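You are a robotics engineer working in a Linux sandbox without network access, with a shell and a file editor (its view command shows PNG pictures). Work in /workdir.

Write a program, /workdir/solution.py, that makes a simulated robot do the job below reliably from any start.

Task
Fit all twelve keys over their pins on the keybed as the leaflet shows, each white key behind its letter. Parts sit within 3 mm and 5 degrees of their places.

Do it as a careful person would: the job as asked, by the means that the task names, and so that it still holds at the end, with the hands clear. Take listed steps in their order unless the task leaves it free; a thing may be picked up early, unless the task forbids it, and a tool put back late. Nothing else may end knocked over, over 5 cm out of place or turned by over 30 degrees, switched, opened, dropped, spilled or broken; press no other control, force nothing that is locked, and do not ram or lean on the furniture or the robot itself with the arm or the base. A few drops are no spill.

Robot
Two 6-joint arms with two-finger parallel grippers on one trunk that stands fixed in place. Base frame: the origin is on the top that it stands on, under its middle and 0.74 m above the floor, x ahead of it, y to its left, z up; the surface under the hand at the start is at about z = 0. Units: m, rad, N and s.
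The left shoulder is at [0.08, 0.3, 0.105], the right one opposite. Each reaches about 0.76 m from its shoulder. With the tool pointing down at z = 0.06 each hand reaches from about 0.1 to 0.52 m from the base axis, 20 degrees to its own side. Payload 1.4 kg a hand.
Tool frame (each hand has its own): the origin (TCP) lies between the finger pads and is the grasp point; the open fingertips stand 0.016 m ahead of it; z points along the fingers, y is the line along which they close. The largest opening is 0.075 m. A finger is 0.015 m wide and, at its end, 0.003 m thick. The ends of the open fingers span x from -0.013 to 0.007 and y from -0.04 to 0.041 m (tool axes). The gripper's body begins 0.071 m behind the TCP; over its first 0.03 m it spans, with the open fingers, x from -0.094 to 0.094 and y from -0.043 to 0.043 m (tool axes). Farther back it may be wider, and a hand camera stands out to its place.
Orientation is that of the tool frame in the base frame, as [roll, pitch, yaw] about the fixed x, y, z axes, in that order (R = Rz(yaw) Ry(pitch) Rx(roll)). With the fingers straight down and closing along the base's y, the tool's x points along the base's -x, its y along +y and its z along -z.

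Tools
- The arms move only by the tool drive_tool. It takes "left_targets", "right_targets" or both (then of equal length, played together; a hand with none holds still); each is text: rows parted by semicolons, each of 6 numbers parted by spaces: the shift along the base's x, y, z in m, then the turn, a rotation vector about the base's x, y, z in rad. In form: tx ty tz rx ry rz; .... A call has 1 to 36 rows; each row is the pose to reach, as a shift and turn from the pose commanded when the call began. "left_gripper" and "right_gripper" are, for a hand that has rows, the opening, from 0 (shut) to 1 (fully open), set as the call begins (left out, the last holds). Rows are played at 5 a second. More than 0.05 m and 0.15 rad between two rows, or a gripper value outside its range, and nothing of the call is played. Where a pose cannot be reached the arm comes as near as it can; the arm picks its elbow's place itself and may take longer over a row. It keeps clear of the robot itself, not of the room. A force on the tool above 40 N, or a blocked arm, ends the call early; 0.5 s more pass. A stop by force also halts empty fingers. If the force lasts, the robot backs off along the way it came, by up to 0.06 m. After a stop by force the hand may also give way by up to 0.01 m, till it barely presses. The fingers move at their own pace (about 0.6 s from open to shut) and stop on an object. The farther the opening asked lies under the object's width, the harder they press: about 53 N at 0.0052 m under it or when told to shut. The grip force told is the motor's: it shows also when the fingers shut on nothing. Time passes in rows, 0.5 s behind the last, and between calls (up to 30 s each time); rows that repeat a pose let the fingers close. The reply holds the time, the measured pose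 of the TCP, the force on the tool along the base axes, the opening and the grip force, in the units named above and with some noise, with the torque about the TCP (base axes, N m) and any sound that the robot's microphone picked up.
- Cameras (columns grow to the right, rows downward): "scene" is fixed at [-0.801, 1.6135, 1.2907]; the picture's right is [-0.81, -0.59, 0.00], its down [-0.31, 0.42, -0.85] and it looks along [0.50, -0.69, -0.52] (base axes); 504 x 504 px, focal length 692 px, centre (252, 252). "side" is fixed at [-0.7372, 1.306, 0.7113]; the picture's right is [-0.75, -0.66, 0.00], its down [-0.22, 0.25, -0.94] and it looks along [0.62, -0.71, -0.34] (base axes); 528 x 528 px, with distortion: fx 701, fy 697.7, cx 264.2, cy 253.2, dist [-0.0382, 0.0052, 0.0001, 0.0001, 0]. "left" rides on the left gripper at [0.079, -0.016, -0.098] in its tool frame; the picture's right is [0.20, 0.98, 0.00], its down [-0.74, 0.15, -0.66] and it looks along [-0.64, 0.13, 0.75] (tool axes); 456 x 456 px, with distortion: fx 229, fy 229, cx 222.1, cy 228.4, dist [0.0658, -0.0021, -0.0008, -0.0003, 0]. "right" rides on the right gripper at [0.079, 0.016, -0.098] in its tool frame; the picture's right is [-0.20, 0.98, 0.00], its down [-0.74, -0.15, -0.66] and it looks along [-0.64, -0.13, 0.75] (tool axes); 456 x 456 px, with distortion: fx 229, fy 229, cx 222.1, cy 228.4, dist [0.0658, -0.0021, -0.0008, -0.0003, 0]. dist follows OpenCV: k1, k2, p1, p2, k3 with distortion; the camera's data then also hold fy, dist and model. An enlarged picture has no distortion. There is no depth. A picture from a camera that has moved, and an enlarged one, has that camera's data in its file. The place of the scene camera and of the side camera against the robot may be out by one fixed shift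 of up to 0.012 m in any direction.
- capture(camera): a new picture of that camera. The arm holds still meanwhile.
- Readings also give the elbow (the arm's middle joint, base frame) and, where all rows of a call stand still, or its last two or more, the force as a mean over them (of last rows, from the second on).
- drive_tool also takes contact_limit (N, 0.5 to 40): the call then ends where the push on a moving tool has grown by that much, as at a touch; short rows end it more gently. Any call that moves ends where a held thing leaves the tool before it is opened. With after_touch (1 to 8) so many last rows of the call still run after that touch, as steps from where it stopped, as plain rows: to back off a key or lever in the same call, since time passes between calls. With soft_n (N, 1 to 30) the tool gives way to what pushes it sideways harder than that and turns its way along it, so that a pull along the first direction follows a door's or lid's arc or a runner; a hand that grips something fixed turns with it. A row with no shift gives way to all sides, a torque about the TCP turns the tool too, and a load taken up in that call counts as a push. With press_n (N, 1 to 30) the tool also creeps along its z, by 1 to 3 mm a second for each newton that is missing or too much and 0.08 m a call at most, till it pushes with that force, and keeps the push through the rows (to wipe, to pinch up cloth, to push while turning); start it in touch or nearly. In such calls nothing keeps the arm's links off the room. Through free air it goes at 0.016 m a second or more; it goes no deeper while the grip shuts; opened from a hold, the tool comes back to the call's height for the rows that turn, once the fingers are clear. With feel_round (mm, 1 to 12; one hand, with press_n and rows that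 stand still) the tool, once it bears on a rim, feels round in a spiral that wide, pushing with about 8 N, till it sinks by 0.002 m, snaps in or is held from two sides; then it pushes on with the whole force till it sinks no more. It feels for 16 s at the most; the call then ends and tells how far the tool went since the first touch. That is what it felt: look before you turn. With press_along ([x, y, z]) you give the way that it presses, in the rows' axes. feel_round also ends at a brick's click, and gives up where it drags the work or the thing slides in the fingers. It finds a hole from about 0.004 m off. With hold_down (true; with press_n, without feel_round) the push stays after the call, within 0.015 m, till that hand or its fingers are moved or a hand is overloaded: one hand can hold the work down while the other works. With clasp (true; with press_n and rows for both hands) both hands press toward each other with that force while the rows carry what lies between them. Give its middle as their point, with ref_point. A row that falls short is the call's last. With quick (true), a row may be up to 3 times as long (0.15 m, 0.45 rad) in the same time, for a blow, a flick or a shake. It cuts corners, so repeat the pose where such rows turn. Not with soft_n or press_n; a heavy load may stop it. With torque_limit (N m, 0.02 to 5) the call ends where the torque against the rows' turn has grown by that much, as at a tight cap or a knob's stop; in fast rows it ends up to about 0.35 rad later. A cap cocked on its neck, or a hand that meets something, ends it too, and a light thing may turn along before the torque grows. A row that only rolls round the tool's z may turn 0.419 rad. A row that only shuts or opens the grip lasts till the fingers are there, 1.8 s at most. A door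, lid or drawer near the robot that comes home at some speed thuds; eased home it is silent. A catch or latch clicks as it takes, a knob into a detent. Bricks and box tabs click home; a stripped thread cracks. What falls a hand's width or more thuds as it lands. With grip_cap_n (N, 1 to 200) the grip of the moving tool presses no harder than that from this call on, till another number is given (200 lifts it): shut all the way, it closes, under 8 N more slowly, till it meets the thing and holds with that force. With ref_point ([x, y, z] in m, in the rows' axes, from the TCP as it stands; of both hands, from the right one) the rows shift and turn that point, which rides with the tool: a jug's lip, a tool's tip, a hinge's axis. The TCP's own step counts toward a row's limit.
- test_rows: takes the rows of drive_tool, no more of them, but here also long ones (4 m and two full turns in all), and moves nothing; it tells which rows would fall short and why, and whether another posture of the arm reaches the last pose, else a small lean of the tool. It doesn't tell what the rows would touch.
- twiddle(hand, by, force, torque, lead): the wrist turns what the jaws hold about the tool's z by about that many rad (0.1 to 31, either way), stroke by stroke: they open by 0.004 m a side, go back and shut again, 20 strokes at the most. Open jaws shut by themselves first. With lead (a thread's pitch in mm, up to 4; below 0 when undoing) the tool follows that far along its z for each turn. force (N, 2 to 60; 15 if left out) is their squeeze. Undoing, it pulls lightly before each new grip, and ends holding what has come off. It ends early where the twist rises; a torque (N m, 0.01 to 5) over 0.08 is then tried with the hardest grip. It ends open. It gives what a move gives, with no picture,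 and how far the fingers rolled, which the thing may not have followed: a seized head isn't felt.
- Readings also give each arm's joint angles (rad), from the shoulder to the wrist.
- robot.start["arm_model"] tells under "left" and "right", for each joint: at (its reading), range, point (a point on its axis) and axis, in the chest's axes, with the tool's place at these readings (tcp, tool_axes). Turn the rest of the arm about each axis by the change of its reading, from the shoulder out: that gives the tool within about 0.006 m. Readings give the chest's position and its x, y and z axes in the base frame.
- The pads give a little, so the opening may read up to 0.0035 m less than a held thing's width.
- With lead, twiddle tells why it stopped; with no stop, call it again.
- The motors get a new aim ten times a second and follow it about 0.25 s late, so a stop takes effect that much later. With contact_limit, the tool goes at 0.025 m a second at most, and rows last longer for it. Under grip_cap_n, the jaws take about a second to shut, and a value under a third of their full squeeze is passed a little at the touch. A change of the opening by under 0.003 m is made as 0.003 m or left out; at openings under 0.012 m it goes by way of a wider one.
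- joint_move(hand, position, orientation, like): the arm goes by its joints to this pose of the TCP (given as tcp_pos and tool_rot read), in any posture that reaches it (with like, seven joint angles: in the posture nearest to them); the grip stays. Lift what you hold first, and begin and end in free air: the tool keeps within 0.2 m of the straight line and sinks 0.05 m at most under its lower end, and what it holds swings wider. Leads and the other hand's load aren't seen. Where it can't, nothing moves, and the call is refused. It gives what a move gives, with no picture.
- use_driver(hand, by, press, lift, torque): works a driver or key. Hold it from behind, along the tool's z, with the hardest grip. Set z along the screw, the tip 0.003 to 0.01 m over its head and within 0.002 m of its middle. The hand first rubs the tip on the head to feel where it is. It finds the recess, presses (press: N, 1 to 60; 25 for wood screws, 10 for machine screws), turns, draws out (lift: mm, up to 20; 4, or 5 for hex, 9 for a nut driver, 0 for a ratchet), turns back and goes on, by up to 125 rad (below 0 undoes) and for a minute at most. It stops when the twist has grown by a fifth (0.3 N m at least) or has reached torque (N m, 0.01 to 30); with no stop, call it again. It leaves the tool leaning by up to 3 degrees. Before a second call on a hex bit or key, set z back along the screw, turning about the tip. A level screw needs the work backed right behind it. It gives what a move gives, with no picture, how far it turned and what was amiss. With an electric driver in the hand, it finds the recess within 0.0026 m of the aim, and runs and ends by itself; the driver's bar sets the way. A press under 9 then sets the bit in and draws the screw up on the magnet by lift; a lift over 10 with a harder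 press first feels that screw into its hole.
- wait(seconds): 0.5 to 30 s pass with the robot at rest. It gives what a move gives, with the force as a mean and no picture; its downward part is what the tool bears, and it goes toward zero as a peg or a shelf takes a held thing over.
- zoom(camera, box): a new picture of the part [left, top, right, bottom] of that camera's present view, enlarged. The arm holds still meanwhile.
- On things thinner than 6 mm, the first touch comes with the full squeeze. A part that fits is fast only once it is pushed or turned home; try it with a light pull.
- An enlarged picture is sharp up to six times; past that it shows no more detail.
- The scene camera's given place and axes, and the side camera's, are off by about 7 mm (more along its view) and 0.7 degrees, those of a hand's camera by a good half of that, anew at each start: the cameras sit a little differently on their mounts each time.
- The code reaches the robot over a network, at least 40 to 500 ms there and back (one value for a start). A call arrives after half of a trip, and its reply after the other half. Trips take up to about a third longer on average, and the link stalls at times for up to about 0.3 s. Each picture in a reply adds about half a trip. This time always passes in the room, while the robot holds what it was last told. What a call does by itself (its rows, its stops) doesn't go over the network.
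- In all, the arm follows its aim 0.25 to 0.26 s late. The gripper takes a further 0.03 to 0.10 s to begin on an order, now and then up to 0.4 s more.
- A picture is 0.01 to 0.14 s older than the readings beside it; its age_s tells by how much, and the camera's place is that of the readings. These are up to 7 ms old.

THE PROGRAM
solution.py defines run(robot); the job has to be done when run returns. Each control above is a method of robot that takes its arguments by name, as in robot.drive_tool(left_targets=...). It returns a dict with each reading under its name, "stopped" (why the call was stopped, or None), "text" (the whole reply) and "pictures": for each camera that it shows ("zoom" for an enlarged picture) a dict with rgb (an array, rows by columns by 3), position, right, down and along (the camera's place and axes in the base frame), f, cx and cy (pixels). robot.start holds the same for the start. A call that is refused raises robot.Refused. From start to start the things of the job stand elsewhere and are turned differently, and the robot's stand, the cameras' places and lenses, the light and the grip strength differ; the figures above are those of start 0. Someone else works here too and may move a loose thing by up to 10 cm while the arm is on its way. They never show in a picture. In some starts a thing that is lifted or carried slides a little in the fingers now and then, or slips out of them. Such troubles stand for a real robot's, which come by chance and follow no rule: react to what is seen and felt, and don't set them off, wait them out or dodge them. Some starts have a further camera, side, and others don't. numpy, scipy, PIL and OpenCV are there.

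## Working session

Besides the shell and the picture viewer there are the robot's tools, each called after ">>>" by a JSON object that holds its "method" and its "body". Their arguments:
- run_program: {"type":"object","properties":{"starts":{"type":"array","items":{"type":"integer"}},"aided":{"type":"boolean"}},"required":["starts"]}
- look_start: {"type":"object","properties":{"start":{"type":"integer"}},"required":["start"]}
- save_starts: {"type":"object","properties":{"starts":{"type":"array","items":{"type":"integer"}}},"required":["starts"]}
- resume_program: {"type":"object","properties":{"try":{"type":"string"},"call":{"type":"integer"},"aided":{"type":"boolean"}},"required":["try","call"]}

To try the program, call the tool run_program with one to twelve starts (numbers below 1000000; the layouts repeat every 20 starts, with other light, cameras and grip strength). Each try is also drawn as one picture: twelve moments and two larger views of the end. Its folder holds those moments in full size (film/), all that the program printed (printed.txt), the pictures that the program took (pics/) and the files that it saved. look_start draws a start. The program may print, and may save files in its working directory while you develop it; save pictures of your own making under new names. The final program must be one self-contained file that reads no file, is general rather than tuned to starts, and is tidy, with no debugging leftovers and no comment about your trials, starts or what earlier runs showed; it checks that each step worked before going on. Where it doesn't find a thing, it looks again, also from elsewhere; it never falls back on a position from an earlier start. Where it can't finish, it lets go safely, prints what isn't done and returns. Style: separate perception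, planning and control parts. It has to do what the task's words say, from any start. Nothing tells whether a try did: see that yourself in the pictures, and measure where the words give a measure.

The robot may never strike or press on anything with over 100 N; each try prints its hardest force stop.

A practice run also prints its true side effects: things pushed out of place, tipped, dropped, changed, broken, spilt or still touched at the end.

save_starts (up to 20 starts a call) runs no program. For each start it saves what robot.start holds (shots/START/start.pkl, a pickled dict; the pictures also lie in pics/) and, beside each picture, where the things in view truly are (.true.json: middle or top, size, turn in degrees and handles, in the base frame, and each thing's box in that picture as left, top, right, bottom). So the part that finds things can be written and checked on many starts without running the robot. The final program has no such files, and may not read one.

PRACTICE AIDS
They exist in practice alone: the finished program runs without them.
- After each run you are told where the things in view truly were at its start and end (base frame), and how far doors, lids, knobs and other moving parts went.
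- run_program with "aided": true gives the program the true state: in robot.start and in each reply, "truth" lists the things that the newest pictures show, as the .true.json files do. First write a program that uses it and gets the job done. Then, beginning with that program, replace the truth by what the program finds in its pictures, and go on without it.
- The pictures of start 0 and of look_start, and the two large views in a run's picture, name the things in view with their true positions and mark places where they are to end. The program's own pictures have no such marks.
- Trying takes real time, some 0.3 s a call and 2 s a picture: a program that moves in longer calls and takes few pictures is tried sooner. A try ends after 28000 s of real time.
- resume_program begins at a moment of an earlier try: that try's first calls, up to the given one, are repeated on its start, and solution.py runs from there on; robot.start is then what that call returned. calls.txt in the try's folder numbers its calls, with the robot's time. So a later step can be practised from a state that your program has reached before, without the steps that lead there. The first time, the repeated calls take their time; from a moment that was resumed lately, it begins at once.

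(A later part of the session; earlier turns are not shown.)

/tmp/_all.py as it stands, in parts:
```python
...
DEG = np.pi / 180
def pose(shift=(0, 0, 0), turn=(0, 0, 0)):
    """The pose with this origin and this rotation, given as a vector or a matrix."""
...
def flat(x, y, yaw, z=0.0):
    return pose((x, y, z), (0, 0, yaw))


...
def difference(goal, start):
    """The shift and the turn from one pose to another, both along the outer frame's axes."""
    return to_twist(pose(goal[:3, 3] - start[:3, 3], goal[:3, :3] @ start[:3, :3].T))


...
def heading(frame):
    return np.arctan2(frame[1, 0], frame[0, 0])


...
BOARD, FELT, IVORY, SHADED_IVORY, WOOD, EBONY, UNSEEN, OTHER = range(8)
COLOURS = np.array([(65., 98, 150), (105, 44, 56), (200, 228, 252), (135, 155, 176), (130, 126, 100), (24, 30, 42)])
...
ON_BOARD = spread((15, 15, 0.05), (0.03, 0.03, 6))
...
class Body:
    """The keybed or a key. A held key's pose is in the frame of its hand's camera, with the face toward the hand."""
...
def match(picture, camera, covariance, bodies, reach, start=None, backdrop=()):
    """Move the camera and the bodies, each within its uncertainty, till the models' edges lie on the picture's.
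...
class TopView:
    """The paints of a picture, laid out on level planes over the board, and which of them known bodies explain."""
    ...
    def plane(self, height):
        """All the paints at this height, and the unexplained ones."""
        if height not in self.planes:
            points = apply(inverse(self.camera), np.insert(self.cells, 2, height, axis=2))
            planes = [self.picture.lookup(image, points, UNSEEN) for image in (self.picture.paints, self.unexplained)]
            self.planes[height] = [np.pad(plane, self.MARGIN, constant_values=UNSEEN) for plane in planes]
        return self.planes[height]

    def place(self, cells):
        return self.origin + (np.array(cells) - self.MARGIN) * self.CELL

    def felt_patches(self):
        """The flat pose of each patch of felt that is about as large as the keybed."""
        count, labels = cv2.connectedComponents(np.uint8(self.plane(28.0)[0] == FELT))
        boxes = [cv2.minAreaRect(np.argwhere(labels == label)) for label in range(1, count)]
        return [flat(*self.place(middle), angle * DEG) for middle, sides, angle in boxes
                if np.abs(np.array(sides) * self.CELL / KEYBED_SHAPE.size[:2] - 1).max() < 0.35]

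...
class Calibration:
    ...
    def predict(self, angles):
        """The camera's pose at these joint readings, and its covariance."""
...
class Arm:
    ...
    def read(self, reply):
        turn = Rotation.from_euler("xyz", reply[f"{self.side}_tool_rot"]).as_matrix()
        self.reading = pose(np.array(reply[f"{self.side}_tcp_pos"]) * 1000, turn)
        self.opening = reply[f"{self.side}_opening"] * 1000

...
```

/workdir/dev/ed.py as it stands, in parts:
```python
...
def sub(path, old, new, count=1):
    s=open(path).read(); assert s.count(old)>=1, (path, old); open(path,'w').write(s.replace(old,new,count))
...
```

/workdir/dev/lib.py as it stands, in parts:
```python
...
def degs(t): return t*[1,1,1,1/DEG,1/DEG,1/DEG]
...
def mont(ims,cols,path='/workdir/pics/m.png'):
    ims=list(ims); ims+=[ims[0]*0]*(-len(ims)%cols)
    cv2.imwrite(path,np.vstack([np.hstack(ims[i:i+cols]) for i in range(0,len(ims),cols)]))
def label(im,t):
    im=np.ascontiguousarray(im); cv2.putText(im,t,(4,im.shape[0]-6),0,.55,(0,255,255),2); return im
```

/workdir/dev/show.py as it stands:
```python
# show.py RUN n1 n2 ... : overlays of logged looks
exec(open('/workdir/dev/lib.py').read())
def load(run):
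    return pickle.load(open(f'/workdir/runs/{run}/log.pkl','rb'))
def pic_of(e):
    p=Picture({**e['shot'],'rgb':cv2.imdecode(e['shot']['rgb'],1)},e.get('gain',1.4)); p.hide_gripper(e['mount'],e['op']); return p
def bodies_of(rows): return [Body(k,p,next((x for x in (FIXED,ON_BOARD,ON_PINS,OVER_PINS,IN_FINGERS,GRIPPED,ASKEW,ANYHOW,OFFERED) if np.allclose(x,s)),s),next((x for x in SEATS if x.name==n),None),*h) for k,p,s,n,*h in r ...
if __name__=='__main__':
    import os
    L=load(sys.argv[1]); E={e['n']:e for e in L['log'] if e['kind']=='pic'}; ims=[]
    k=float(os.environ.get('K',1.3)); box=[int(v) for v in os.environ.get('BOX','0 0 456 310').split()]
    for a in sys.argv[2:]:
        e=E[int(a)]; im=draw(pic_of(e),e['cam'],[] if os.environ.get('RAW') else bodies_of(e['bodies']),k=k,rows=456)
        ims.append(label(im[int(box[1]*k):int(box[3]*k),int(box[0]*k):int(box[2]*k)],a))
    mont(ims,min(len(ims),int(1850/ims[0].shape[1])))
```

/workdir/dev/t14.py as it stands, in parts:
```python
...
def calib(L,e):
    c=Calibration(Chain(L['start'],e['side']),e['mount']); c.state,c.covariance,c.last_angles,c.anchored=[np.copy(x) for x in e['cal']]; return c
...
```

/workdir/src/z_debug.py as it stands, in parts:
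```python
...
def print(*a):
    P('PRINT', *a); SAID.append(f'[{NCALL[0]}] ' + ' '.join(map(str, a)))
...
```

View /workdir/pics/m.png

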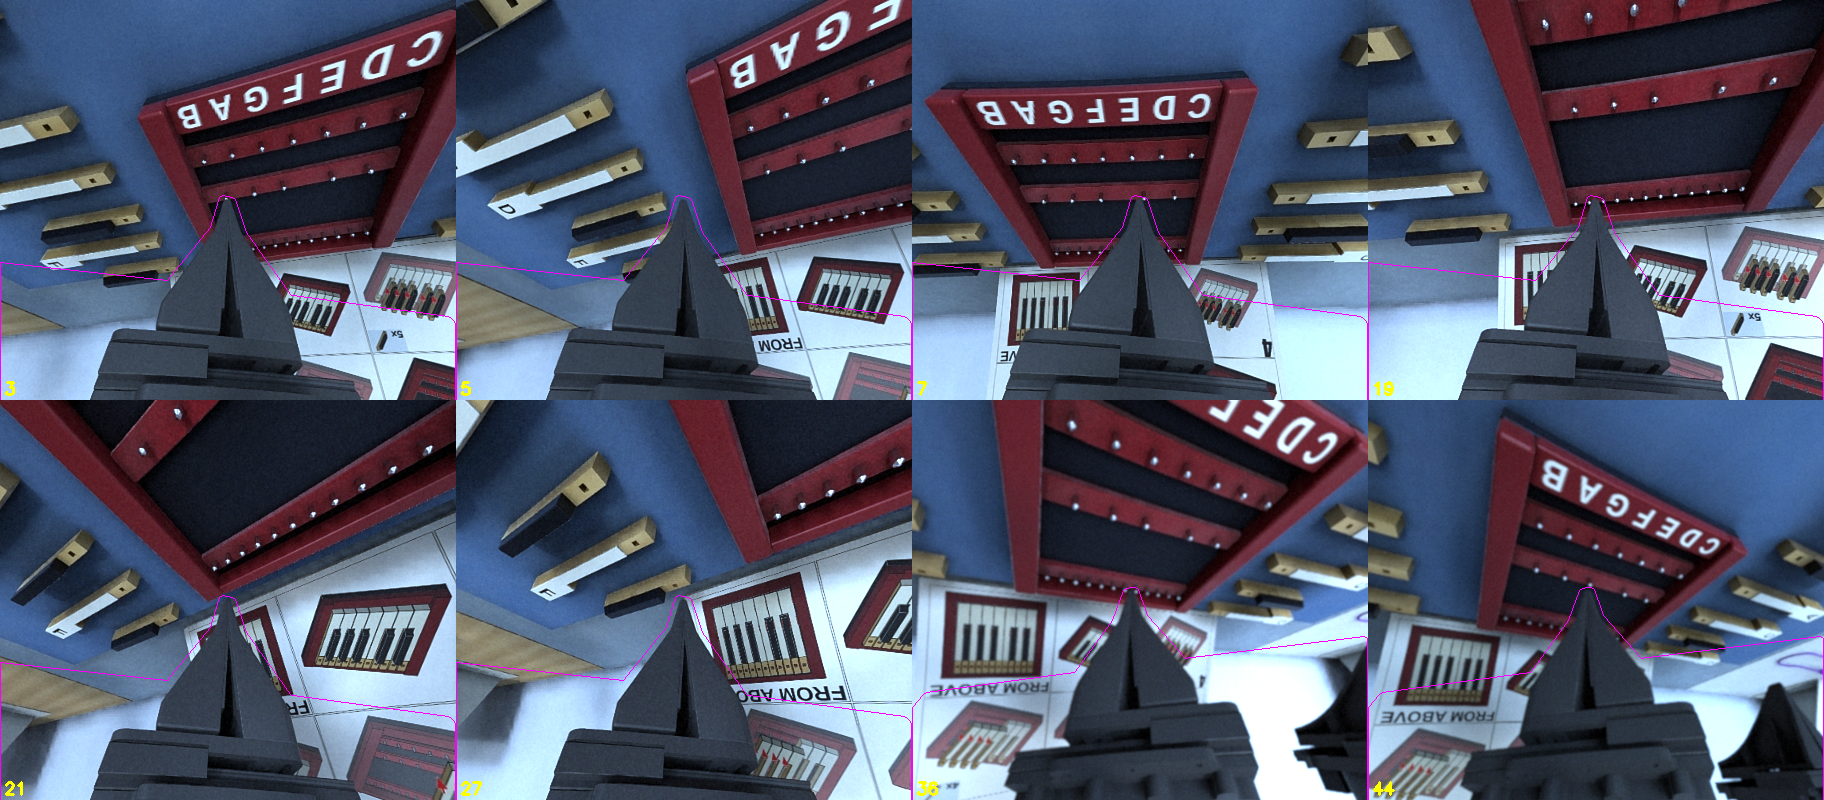

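```bash
cd /workdir; export OMP_NUM_THREADS=1 OPENBLAS_NUM_THREADS=1; cat dev/t14.py | head -30; cat > dev/t36.py <<'E'
# replay the search for the keybed in given looks
exec(open('dev/t14.py').read().split("if __name__=='__main__':\n  ims")[0])
ims=[]
for a in sys.argv[1:]:
    r,ns=a.split(':'); L=load(r)
    for e in L['log']:
        if e['kind']!='pic' or e['n'] not in eval(ns+','): continue
        c=calib(L,e); p=pic_of(e); cam,cov=c.predict(e['angles']); tv=TopView(p,cam)
        pl=tv.plane(28.0)[0]; count,labels=cv2.connectedComponents(np.uint8(pl==FELT))
        print(e['n'],'gain',p.gain,[ (np.round(tv.place(b[0])),np.round(np.array(b[1])*2),round(b[2])) for b in [cv2.minAreaRect(np.argwhere(labels==l)) for l in range(1,count) if (labels==l).sum()>100]])
        for patch,q in product(tv.felt_patches(),range(4)):
            g=Body('keybed',patch@flat(0,0,q*np.pi/2),ON_BOARD); m=match(p,cam,cov,[g],26)
            print('   ',q,g.pose[:2,3].round(),round(heading(g.pose)/DEG),'->',m.poses[g][:2,3].round(),m.evidence.get(g),round(m.support.get(g,0),2),degs(difference(m.camera,cam)).round(1))
        pal=np.vstack([COLOURS,[(255,0,255),(0,255,0)]]).astype(np.uint8)
        ims.append(label(cv2.resize(pal[pl[90:-90,90:-90]],(456,456),interpolation=cv2.INTER_NEAREST),str(e['n'])))
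mont(ims,4)
E
python dev/t36.py 024_start340:3,5,7,9,11,13,19,36
```

```text
# redo logged matches from their priors and draw them
exec(open('dev/show.py').read().split("if __name__")[0])
import os
def calib(L,e):
    c=Calibration(Chain(L['start'],e['side']),e['mount']); c.state,c.covariance,c.last_angles,c.anchored=[np.copy(x) for x in e['cal']]; return c
if __name__=='__main__':
  ims=[]
  for a in sys.argv[1:]:
    r,n=a.split(':'); L=load(r); e=[x for x in L['log'] if x['kind']=='pic' and x['n']==int(n)][0]
    B=bodies_of(e['prior']); p=pic_of(e); cam,cov=calib(L,e).predict(e['angles']); m=match(p,cam,cov,B,13)
    print(a,'sd',degs(np.sqrt(np.diag(cov))),degs(difference(m.camera,cam)),' '.join('%s:%d/%.2f%s'%(b.kind[:2],m.evidence[b],m.support[b],degs(to_twist(inverse(b.pose)@m.poses[b]))[[0,1,5]].round(1)) for b in B if m.evidence[b]>20))
    ims.append(label(draw(p,m.camera,B,m.poses,k=1.35),a))
  mont(ims,3)
3 gain [1.1  1.36 1.55] [(array([344., 110.]), array([140., 189.]), 2), (array([385., 150.]), array([152., 180.]), 90), (array([562., 158.]), array([116.,  30.]), 54)]
    0 [344. 110.] 2 -> [345. 113.] 280 0.4 [ -5.3 -24.3  -6.7   4.7  -2.1  -0.4]
    1 [344. 110.] 92 -> [346. 108.] 302 0.57 [-11.5  10.   -5.   -5.1  -1.6   0.3]
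    2 [344. 110.] -178 -> [342. 115.] 311 0.62 [  2.5 -26.3  -3.    5.5   2.5   1.2]
    3 [344. 110.] -88 -> [345. 107.] 327 0.41 [-8.2  7.9  6.2 -5.9  0.7  0.3]
    0 [385. 150.] 90 -> [384. 153.] 405 0.49 [  3.7 -11.1   3.    3.1   2.7   0.3]
    1 [385. 150.] 180 -> [386. 150.] 347 0.6 [ -7.3  -6.2 -15.3   2.6  -2.9  -0.2]
    2 [385. 150.] -90 -> [385. 152.] 408 0.52 [-6.7 -3.  21.   0.8  0.3 -0. ]
    3 [385. 150.] 0 -> [377. 152.] 416 0.31 [-1.6  5.8 37.5  0.8  4.4 -0.8]
5 gain [1.   1.24 1.43] [(array([373.,  94.]), array([203., 158.]), 3), (array([554.,  28.]), array([117.,  48.]), 4), (array([572., 148.]), array([110.,  90.]), 90)]
    0 [373.  94.] 3 -> [375.  95.] 385 0.49 [-8.7 -6.3 -3.2  1.  -2.3  0.6]
    1 [373.  94.] 93 -> [374.  94.] 377 0.44 [-8.8  5.8 11.8  0.5 -0.4  0.6]
    2 [373.  94.] -177 -> [374.  96.] 352 0.43 [ -3.  -15.1 -11.7   3.5  -0.8   0.5]
    3 [373.  94.] -87 -> [376.  95.] 398 0.47 [-13.9  -6.6  -0.6   0.6  -3.    0.4]
7 gain [1.03 1.27 1.44] [(array([378., 121.]), array([205., 216.]), 3), (array([508.,  39.]), array([56., 14.]), 90)]
    0 [378. 121.] 3 -> [379. 122.] 545 1.0 [-8.2 -3.5 -2.3  1.  -2.2  0.2]
    1 [378. 121.] 93 -> [379. 123.] 497 0.55 [-5.5 -9.7 -4.5  3.2 -0.6  0.3]
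    2 [378. 121.] -177 -> [379. 121.] 434 0.6 [-8.5 -3.5 -2.6  1.  -2.3  0.2]
    3 [378. 121.] -87 -> [378. 121.] 440 0.59 [-2.7 -0.6 -5.2 -0.4  0.3  0.3]
9 gain [1.14 1.4  1.6 ] [(array([383.,  51.]), array([188.,  64.]), 2), (array([553.,   5.]), array([114., 126.]), 90), (array([574., 104.]), array([12., 84.]), 90)]
11 gain [0.9  1.1  1.26] [(array([370., 123.]), array([200., 208.]), 2), (array([314., 130.]), array([ 21., 141.]), 2), (array([351., 129.]), array([ 23., 143.]), 2), (array([540., 149.]), array([81., 19.]), 68)]
    0 [370. 123.] 2 -> [372. 123.] 461 0.99 [-14.4  -3.   -2.6   0.7  -2.5  -0. ]
    1 [370. 123.] 92 -> [372. 122.] 339 0.58 [-22.1   5.2 -11.   -1.9  -4.8  -0.3]
    2 [370. 123.] -178 -> [371. 125.] 290 0.71 [-8.2 -8.5  0.7  3.  -0.2  0.2]
    3 [370. 123.] -88 -> [371. 122.] 364 0.56 [-23.3   6.2 -16.9  -2.7  -5.7  -0.5]
13 gain [0.92 1.13 1.3 ] [(array([370.,  88.]), array([201., 138.]), 3), (array([518.,  16.]), array([74., 70.]), 90), (array([536., 136.]), array([70., 34.]), 90)]
    0 [370.  88.] 3 -> [372.  90.] 394 0.39 [-13.8 -15.1  -2.5   0.9  -2.3   0.2]
    1 [370.  88.] 93 -> [372.  89.] 451 0.51 [-18.3  -0.1  12.4   0.6  -1.    0.2]
    2 [370.  88.] -177 -> [369.  90.] 297 0.47 [ -2.5 -17.4   1.3   1.2   1.3   0.1]
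    3 [370.  88.] -87 -> [372.  91.] 426 0.48 [-18.4 -15.5  10.3   0.7  -1.2  -0.1]
19 gain [1.16 1.42 1.63] [(array([397., 121.]), array([168., 210.]), 2), (array([538., -26.]), array([ 39., 108.]), 43), (array([587., 170.]), array([152.,  54.]), 38)]
    0 [397. 121.] 2 -> [399. 121.] 291 0.62 [-12.8  -7.8  -7.    2.2  -3.6   0.1]
    1 [397. 121.] 92 -> [396. 121.] 229 0.71 [10.8 -1.2 -9.   1.2 -2.2  0.3]
    2 [397. 121.] -178 -> [398. 121.] 296 0.86 [-5.5 -4.4 -2.9  1.3 -2.3  0.2]
    3 [397. 121.] -88 -> [395. 122.] 277 0.6 [15.3 -6.8 -4.6  1.3 -0.6  0.1]
36 gain [1.3  1.58 1.85] [(array([383., 109.]), array([202., 210.]), 2), (array([585., -23.]), array([124., 160.]), 90), (array([598.,  92.]), array([ 31., 138.]), 80)]
    0 [383. 109.] 2 -> [384. 110.] 443 0.94 [-6.7 -5.3 -3.2  2.4 -2.5  0.1]
    1 [383. 109.] 92 -> [384. 108.] 312 0.53 [-9.4  7.4  0.6 -1.7 -2.9  0.7]
    2 [383. 109.] -178 -> [384. 110.] 365 0.47 [ -1.3 -12.6  -8.1   5.4   0.6  -0.6]
    3 [383. 109.] -88 -> [383. 109.] 325 0.44 [-3.3  1.1 -0.1 -1.1 -1.3  0.9]
```

View /workdir/pics/m.png

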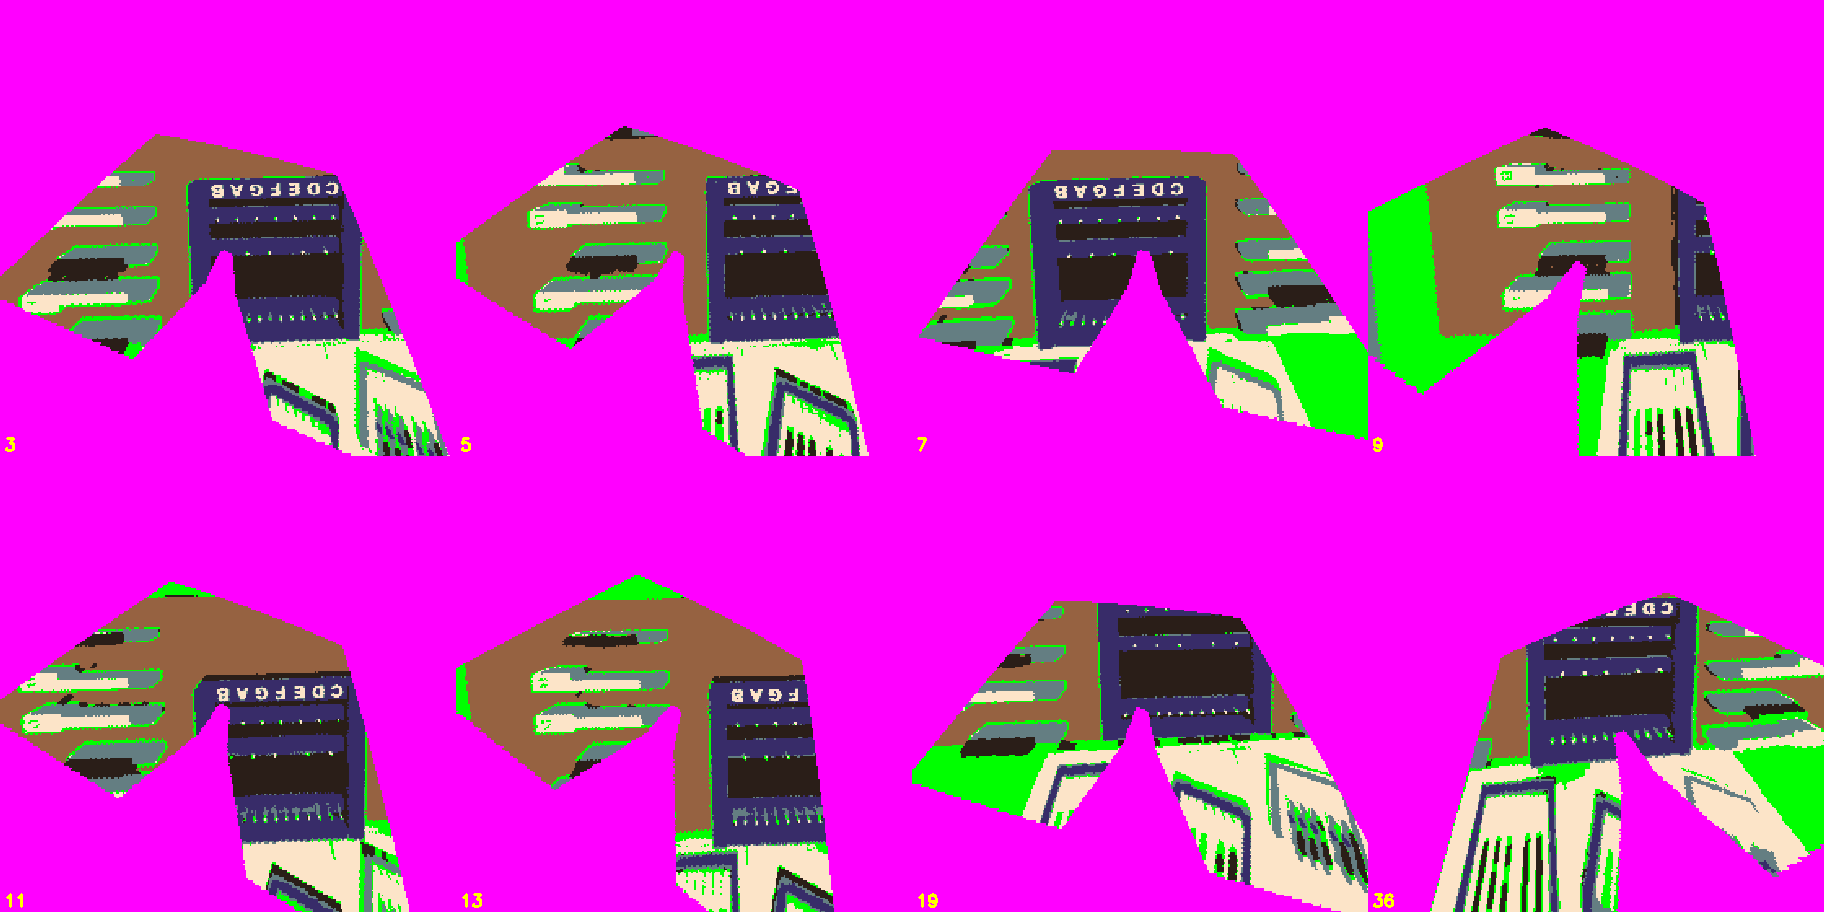

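```bash
cd /workdir; export OMP_NUM_THREADS=1 OPENBLAS_NUM_THREADS=1; cat dev/lib.py | head -20; cat dev/ed.py; cat build.sh; cat > /tmp/p.py <<'E'
exec(open('/workdir/dev/ed.py').read())
sub(B,'''        count, labels = cv2.connectedComponents(np.uint8(self.plane(28.0)[0] == FELT))
        boxes = [cv2.minAreaRect(np.argwhere(labels == label)) for label in range(1, count)]
''','''        paints = self.plane(28.0)[0]
        labels = cv2.connectedComponents(np.uint8(np.isin(paints, (FELT, EBONY))))[1] * (paints == FELT)
        boxes = [cv2.minAreaRect(np.argwhere(labels == label)) for label in np.unique(labels)[1:]]
''')
E
python /tmp/p.py; ls runs/*/log.pkl | wc -l; ls runs | sed 's/_.*//' | uniq -c | tr '\n' ' '
```

```text
import pickle,sys,time,glob
src=''.join(open(f).read() for f in sorted(glob.glob('/workdir/src/[a-y]_*.py')))
open('/tmp/_all.py','w').write(src)
exec(compile(src,'/tmp/_all.py','exec'))
np.set_printoptions(precision=2,suppress=True,linewidth=220)
def toolpose(r,h): return pose(np.array(r[h+'_tcp_pos'])*1000,Rotation.from_euler('xyz',r[h+'_tool_rot']).as_matrix())
def campose(d): return pose(np.array(d['position'])*1000,Rotation.from_matrix(np.array([d['right'],d['down'],d['along']]).T).as_matrix())
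def degs(t): return t*[1,1,1,1/DEG,1/DEG,1/DEG]
def draw(pic,camera,bodies,poses=None,k=2,rows=340):
    im=cv2.resize((pic.rgb*.85).clip(0,255).astype(np.uint8)[:,:,::-1],None,fx=k,fy=k,interpolation=cv2.INTER_CUBIC)
    if bodies:
        P=[(poses or {}).get(b,b.pose) for b in bodies]; P=[p if b.held else inverse(camera)@p for b,p in zip(bodies,P)]
        o,l,t,w,_e,c,_=expected_edges(pic,[b.shape for b in bodies],P,len(P))
        if len(o):
            pts=np.array([apply(P[i],x) for i,x in zip(o,l)]); e=pic.find_edges(pts,t,w,c,2); m=e.misses(pts)
            for q,r in zip(pic.project(pts),m): cv2.circle(im,tuple((((q+.5)*k-.5)*16).astype(int)),int(10*min(k,3.5)),(0,255,0) if abs(r)<.5 else (0,255,255) if abs(r)<1.2 else (0,0,255),-1,cv2.LINE_AA,4)
    cs,_=cv2.findContours(cv2.resize(np.uint8(pic.hidden),None,fx=k,fy=k),cv2.RETR_LIST,cv2.CHAIN_APPROX_NONE); cv2.drawContours(im,cs,-1,(255,0,255),1)
    return im[:int(rows*k)]
def mont(ims,cols,path='/workdir/pics/m.png'):
    ims=list(ims); ims+=[ims[0]*0]*(-len(ims)%cols)
A,B,C,D,E,Z=['/workdir/src/'+n+'.py' for n in 'a_base b_see c_plan d_control e_job z_debug'.split()]
def sub(path, old, new, count=1):
    s=open(path).read(); assert s.count(old)>=1, (path, old); open(path,'w').write(s.replace(old,new,count))
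def span(path, a, b, new):
    s=open(path).read(); i=s.index(a); j=s.index(b,i); open(path,'w').write(s[:i]+new+s[j:])
#!/bin/bash
# build.sh [dev]: join the parts into solution.py
cd /workdir; cat src/[a-y]_*.py > solution.py
[ "$1" = dev ] && cat src/z_debug.py >> solution.py
[ -n "$2" ] && cat $2 >> solution.py
python -m py_compile solution.py && wc -l solution.py
105
      1 002       1 003       1 004       1 005       2 006       8 007       1 008       3 009       4 010       1 011       2 012       4 013       8 014      12 015       6 016       8 018       8 019      12 020       4 021       4 022       4 023      12 024 
```

```bash
cd /workdir; export OMP_NUM_THREADS=1 OPENBLAS_NUM_THREADS=1; cat > dev/t37.py <<'E'
# all quarter turns of all patches in each unanchored look of the opening
exec(open('dev/t14.py').read().split("if __name__=='__main__':\n  ims")[0])
for r in sys.argv[1:]:
    try: L=load(r)
    except Exception as x: continue
    for e in L['log']:
        if e['kind']!='pic' or 'cal' not in e or len(e['cal'])<4 or e['cal'][3] or e['n']>60: continue
        try: c=calib(L,e); p=pic_of(e); cam,cov=c.predict(e['angles'])
        except Exception as x: print(r,repr(x)); break
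        right,wrong=[(0,0)],[(0,0)]
        for patch,q in product(TopView(p,cam).felt_patches(),range(4)):
            g=Body('keybed',patch@flat(0,0,q*np.pi/2),ON_BOARD); m=match(p,cam,cov,[g],26)
            (right if abs(heading(g.pose))<.5 else wrong).append((round(float(m.support.get(g,0)),2),m.evidence.get(g,0)))
        print(r,e['n'],e['side'][0],'right',*max(right),'wrong',*max(wrong),flush=True)
E
R=($(ls runs | grep -E '^0(13|14|15|16|18|19|20|24)_')); python dev/t37.py ${R[@]:0:34} > /tmp/a.txt 2>&1 & python dev/t37.py ${R[@]:34} > /tmp/b.txt 2>&1; wait; cat /tmp/a.txt /tmp/b.txt > /tmp/c.txt; wc -l /tmp/c.txt; echo lowest right; sort -k5,5n /tmp/c.txt | head -24; echo highest wrong; sort -k8,8nr /tmp/c.txt | head -10; echo; sort -k6,6n /tmp/c.txt | head -12
```

```text
176 /tmp/c.txt
lowest right
013_start0 12 r right 0 0 wrong 0 0
018_start25 22 r right 0 0 wrong 0.22 274
024_start340 17 l right 0 0 wrong 0 0
024_start340 42 r right 0 0 wrong 0 0
024_start340 9 l right 0 0 wrong 0 0
015_start20 5 l right 0.2 388 wrong 0.4 387
016_start25 22 r right 0.21 365 wrong 0.26 331
019_start126 22 r right 0.22 249 wrong 0.31 264
014_start20 5 l right 0.24 380 wrong 0.38 385
020_start220 5 l right 0.28 364 wrong 0.35 372
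019_start140 5 l right 0.32 379 wrong 0.5 402
024_start340 13 l right 0.39 394 wrong 0.51 451
024_start340 5 l right 0.49 385 wrong 0.47 398
016_start25 20 r right 0.5 351 wrong 0.56 324
018_start120 5 l right 0.51 366 wrong 0.47 338
016_start6 20 r right 0.54 368 wrong 0.53 366
014_start6 12 r right 0.56 369 wrong 0.58 346
015_start6 14 r right 0.59 367 wrong 0.57 343
020_start206 20 r right 0.59 378 wrong 0.6 397
024_start340 19 l right 0.62 291 wrong 0.86 296
016_start25 24 r right 0.65 345 wrong 0.62 307
018_start100 5 l right 0.66 388 wrong 0.5 327
019_start126 20 r right 0.72 361 wrong 0.59 292
016_start6 22 r right 0.87 356 wrong 0.68 264
highest wrong
024_start340 19 l right 0.62 291 wrong 0.86 296
015_start6 16 r right 1.0 478 wrong 0.79 416
019_start124 3 l right 0.97 505 wrong 0.78 443
014_start16 3 l right 1.0 519 wrong 0.76 422
016_start6 24 r right 0.99 448 wrong 0.76 443
018_start104 3 l right 0.99 524 wrong 0.76 427
024_start340 15 l right 1.0 462 wrong 0.76 330
014_start12 3 l right 0.99 527 wrong 0.75 430
020_start207 3 l right 1.0 531 wrong 0.75 459
015_start13 14 r right 0.99 482 wrong 0.74 323

013_start0 12 r right 0 0 wrong 0 0
018_start25 22 r right 0 0 wrong 0.22 274
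024_start340 17 l right 0 0 wrong 0 0
024_start340 42 r right 0 0 wrong 0 0
024_start340 9 l right 0 0 wrong 0 0
019_start126 22 r right 0.22 249 wrong 0.31 264
024_start340 19 l right 0.62 291 wrong 0.86 296
016_start25 24 r right 0.65 345 wrong 0.62 307
016_start40 5 l right 0.99 349 wrong 0.59 261
016_start25 20 r right 0.5 351 wrong 0.56 324
016_start6 22 r right 0.87 356 wrong 0.68 264
024_start340 38 r right 0.94 357 wrong 0.62 257
```

```bash
cd /workdir; export OMP_NUM_THREADS=1 OPENBLAS_NUM_THREADS=1; echo "left views with support>=.8, evidence histogram"; awk '$3=="l" && $5>=0.8 {print int($6/50)*50, int($5*20)/20}' /tmp/c.txt | sort -n | uniq -c; echo; awk '$3=="r" && $5>=0.8 {print int($6/50)*50, int($5*20)/20}' /tmp/c.txt | sort -n | uniq -c; grep -E "start(0|20|40|100|120|140|220|320|340) " /tmp/c.txt; cat src/c_plan.py | sed -n 1,110p
```

```text
left views with support>=.8, evidence histogram
      1 300 0.95
     10 450 0.95
      6 450 1
     29 500 0.95
     34 500 1

      1 350 0.85
      1 350 0.9
      1 350 0.95
      1 400 0.9
      1 400 0.95
      1 400 1
      3 450 0.9
     18 450 0.95
     19 450 1
     19 500 0.95
      8 500 1
013_start0 3 l right 1.0 505 wrong 0.65 425
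013_start0 12 r right 0 0 wrong 0 0
014_start20 3 l right 1.0 489 wrong 0.62 386
014_start20 5 l right 0.24 380 wrong 0.38 385
014_start20 7 l right 0.99 549 wrong 0.6 434
014_start20 16 r right 1.0 476 wrong 0.55 395
015_start20 3 l right 1.0 489 wrong 0.63 388
015_start20 5 l right 0.2 388 wrong 0.4 387
015_start20 7 l right 0.99 548 wrong 0.6 432
015_start20 18 r right 1.0 478 wrong 0.56 397
016_start40 3 l right 1.0 491 wrong 0.6 411
016_start40 5 l right 0.99 349 wrong 0.59 261
016_start40 22 r right 1.0 493 wrong 0.6 359
018_start100 3 l right 0.99 483 wrong 0.63 417
018_start100 5 l right 0.66 388 wrong 0.5 327
018_start100 7 l right 0.99 531 wrong 0.63 451
018_start100 24 r right 1.0 505 wrong 0.6 347
018_start120 3 l right 0.99 466 wrong 0.61 381
018_start120 5 l right 0.51 366 wrong 0.47 338
018_start120 7 l right 1.0 517 wrong 0.64 443
018_start120 24 r right 1.0 492 wrong 0.59 334
019_start140 3 l right 1.0 501 wrong 0.61 416
019_start140 5 l right 0.32 379 wrong 0.5 402
019_start140 7 l right 1.0 546 wrong 0.59 446
019_start140 24 r right 1.0 450 wrong 0.53 369
020_start220 3 l right 0.99 467 wrong 0.63 356
020_start220 5 l right 0.28 364 wrong 0.35 372
020_start220 7 l right 1.0 512 wrong 0.62 412
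020_start220 24 r right 1.0 479 wrong 0.59 311
024_start320 3 l right 0.99 465 wrong 0.58 378
024_start320 20 r right 1.0 485 wrong 0.62 419
024_start340 3 l right 1.0 489 wrong 0.65 416
024_start340 5 l right 0.49 385 wrong 0.47 398
024_start340 7 l right 1.0 545 wrong 0.6 434
024_start340 9 l right 0 0 wrong 0 0
024_start340 11 l right 0.99 461 wrong 0.71 290
024_start340 13 l right 0.39 394 wrong 0.51 451
024_start340 15 l right 1.0 462 wrong 0.76 330
024_start340 17 l right 0 0 wrong 0 0
024_start340 19 l right 0.62 291 wrong 0.86 296
024_start340 36 r right 0.94 443 wrong 0.53 312
024_start340 38 r right 0.94 357 wrong 0.62 257
024_start340 40 r right 0.98 477 wrong 0.61 417
024_start340 42 r right 0 0 wrong 0 0
024_start340 44 r right 0.98 526 wrong 0.69 390
# ======================================================================================================================
# Planning
# ======================================================================================================================

LOOSE_HEIGHT = KEY_SHAPES[BLACK].size[2]
HEADROOM = 10.0
JOINT_RESERVE = 0.08
STOPOVER_ROOM = 24.0
RELEASE_PLAY = 8.0
PITCHES = (8, 14, 2, 20, 26, 32)


class Setback(Exception):
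    """A step didn't work out."""


class Stuck(Setback):
    """A key lies so that no hand can bring it to its seat."""


@dataclass(frozen=True)
class Grasp:
    """A way to hold a key that has this face toward the hand.

    The fingertips reach over it by the bite at a station along it, and lean away from the camera by the pitch in
    degrees. The camera is over the key's front, unless reversed. Before they shut, the fingers have this much play.
    """
    kind: str
    face: int
    station: float
    bite: float
    pitch: float = 0.0
    reverse: bool = False
    play: float = 20.0

    @cached_property
    def section(self):
        """The bounds of the key's blocks at the station, with the face turned up."""
        blocks = KEY_SHAPES[self.kind].corners.reshape(-1, 8, 3)
        blocks = blocks[(blocks[:, :, 0].min(1) < self.station) & (self.station < blocks[:, :, 0].max(1))]
        corners = apply(rolled(self.face), blocks.reshape(-1, 3))
        return np.array([corners.min(0), corners.max(0)])

    @property
    def width(self):
        return np.ptp(self.section[:, 1])

    @cached_property
    def tool(self):
        """The tool's pose in the key's frame."""
        spot = (self.station, self.section[:, 1].mean(), self.section[1, 2] - self.bite)
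        return (rolled(-self.face) @ pose(spot, (0, 0, np.pi * self.reverse)) @ pose(turn=(0, -self.pitch * DEG, 0))
                @ POINTING_DOWN @ pose((-FINGER[2, 0], 0, -FINGERTIP)))

    def squared(self, in_tool):
        """Where a key that stood between the fingers at this pose is once they have shut on it."""
        frame = in_tool @ rolled(-self.face)
        along, across = unit(frame[:3, 0] * (1, 0, 1)), np.array([0, np.sign(frame[1, 1]), 0])
        origin = frame[:3, 3] * (1, 0, 1) - across * self.section[:, 1].mean()
        return pose(origin, np.c_[along, across, np.cross(along, across)]) @ rolled(self.face)


def hand_points(least, most):
    """Points on the leading side of the hand, in the tool's frame, as it opens from one width to another."""
    fingers = [(x, side * y, FINGERTIP - back - (x < -5)) for back, side in product((0, 10, 22), (1, -1))
               for x in np.linspace(FINGER[2, 0], FINGER[4, 0] - back, 3)
               for y in np.linspace(least / 2 + 0.5, most / 2 + 4 + 0.18 * back, 5)]
    return np.vstack([fingers, PALM])


def release_room(scene, tool, opening):
    """How far an open hand at this pose is above the things that lie round the place of its key."""
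    return room(scene.resting(), apply(tool, hand_points(opening, opening))).min()


def with_room(scene, key, grasp):
    """The grasp with as much play as the things round the key leave the fingers; None if there is too little."""
    tool, bodies = key.pose @ grasp.tool, [key] + [body for body in scene.resting() if not is_buried(body, [key])]
    for play in (20, 14, 9, 6.5):
        if room(bodies, apply(tool, hand_points(grasp.width + 1, grasp.width + play)), tool[:3, 2]).min() > 1.5:
            return replace(grasp, play=play)
    return None


def lift_needed(scene, tool, carried=None):
    """How far a tool must be raised for the hand, and a key (kind, pose in the tool) in it, to clear all nearby."""
    points = hand_points(30, 30)[::2]
    if carried:
        kind, in_tool = carried
        points = np.vstack([points, apply(in_tool, KEY_SHAPES[kind].edge[::12])])
    points = apply(tool, points)
    floor = np.full(len(points), LOOSE_HEIGHT)
    for body in scene.resting():
        corners = apply(flat(0, 0, -heading(body.pose)) @ body.pose, body.shape.corners)
        local = apply(flat(0, 0, -heading(body.pose)), points)
        near = ((local > corners.min(0) - 25) & (local < corners.max(0) + 25))[:, :2].all(1)
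        floor[near] = np.maximum(floor[near], corners[:, 2].max())
    return max(0.0, (floor + HEADROOM - points[:, 2]).max())


def backed_off(scene, tool):
    """The tool's pose, drawn back along the fingers till they clear all nearby."""
    return tool @ pose((0, 0, lift_needed(scene, tool) / tool[2, 2]))


def route(scene, calibration, start, goal, carried):
    """Tool poses along a straight line, turning as the joints would, and raised where something is in the way."""
    ends = [calibration.nearest_angles(end) for end in (start, goal)]
    turn = np.abs((ends[1] - ends[0])[[0, 5]]).sum() / 2 + np.linalg.norm(difference(goal, start)[3:]) / 2
    count = 1 + int(max(np.linalg.norm(goal[:3, 3] - start[:3, 3]) / 20, turn / 0.08))
```

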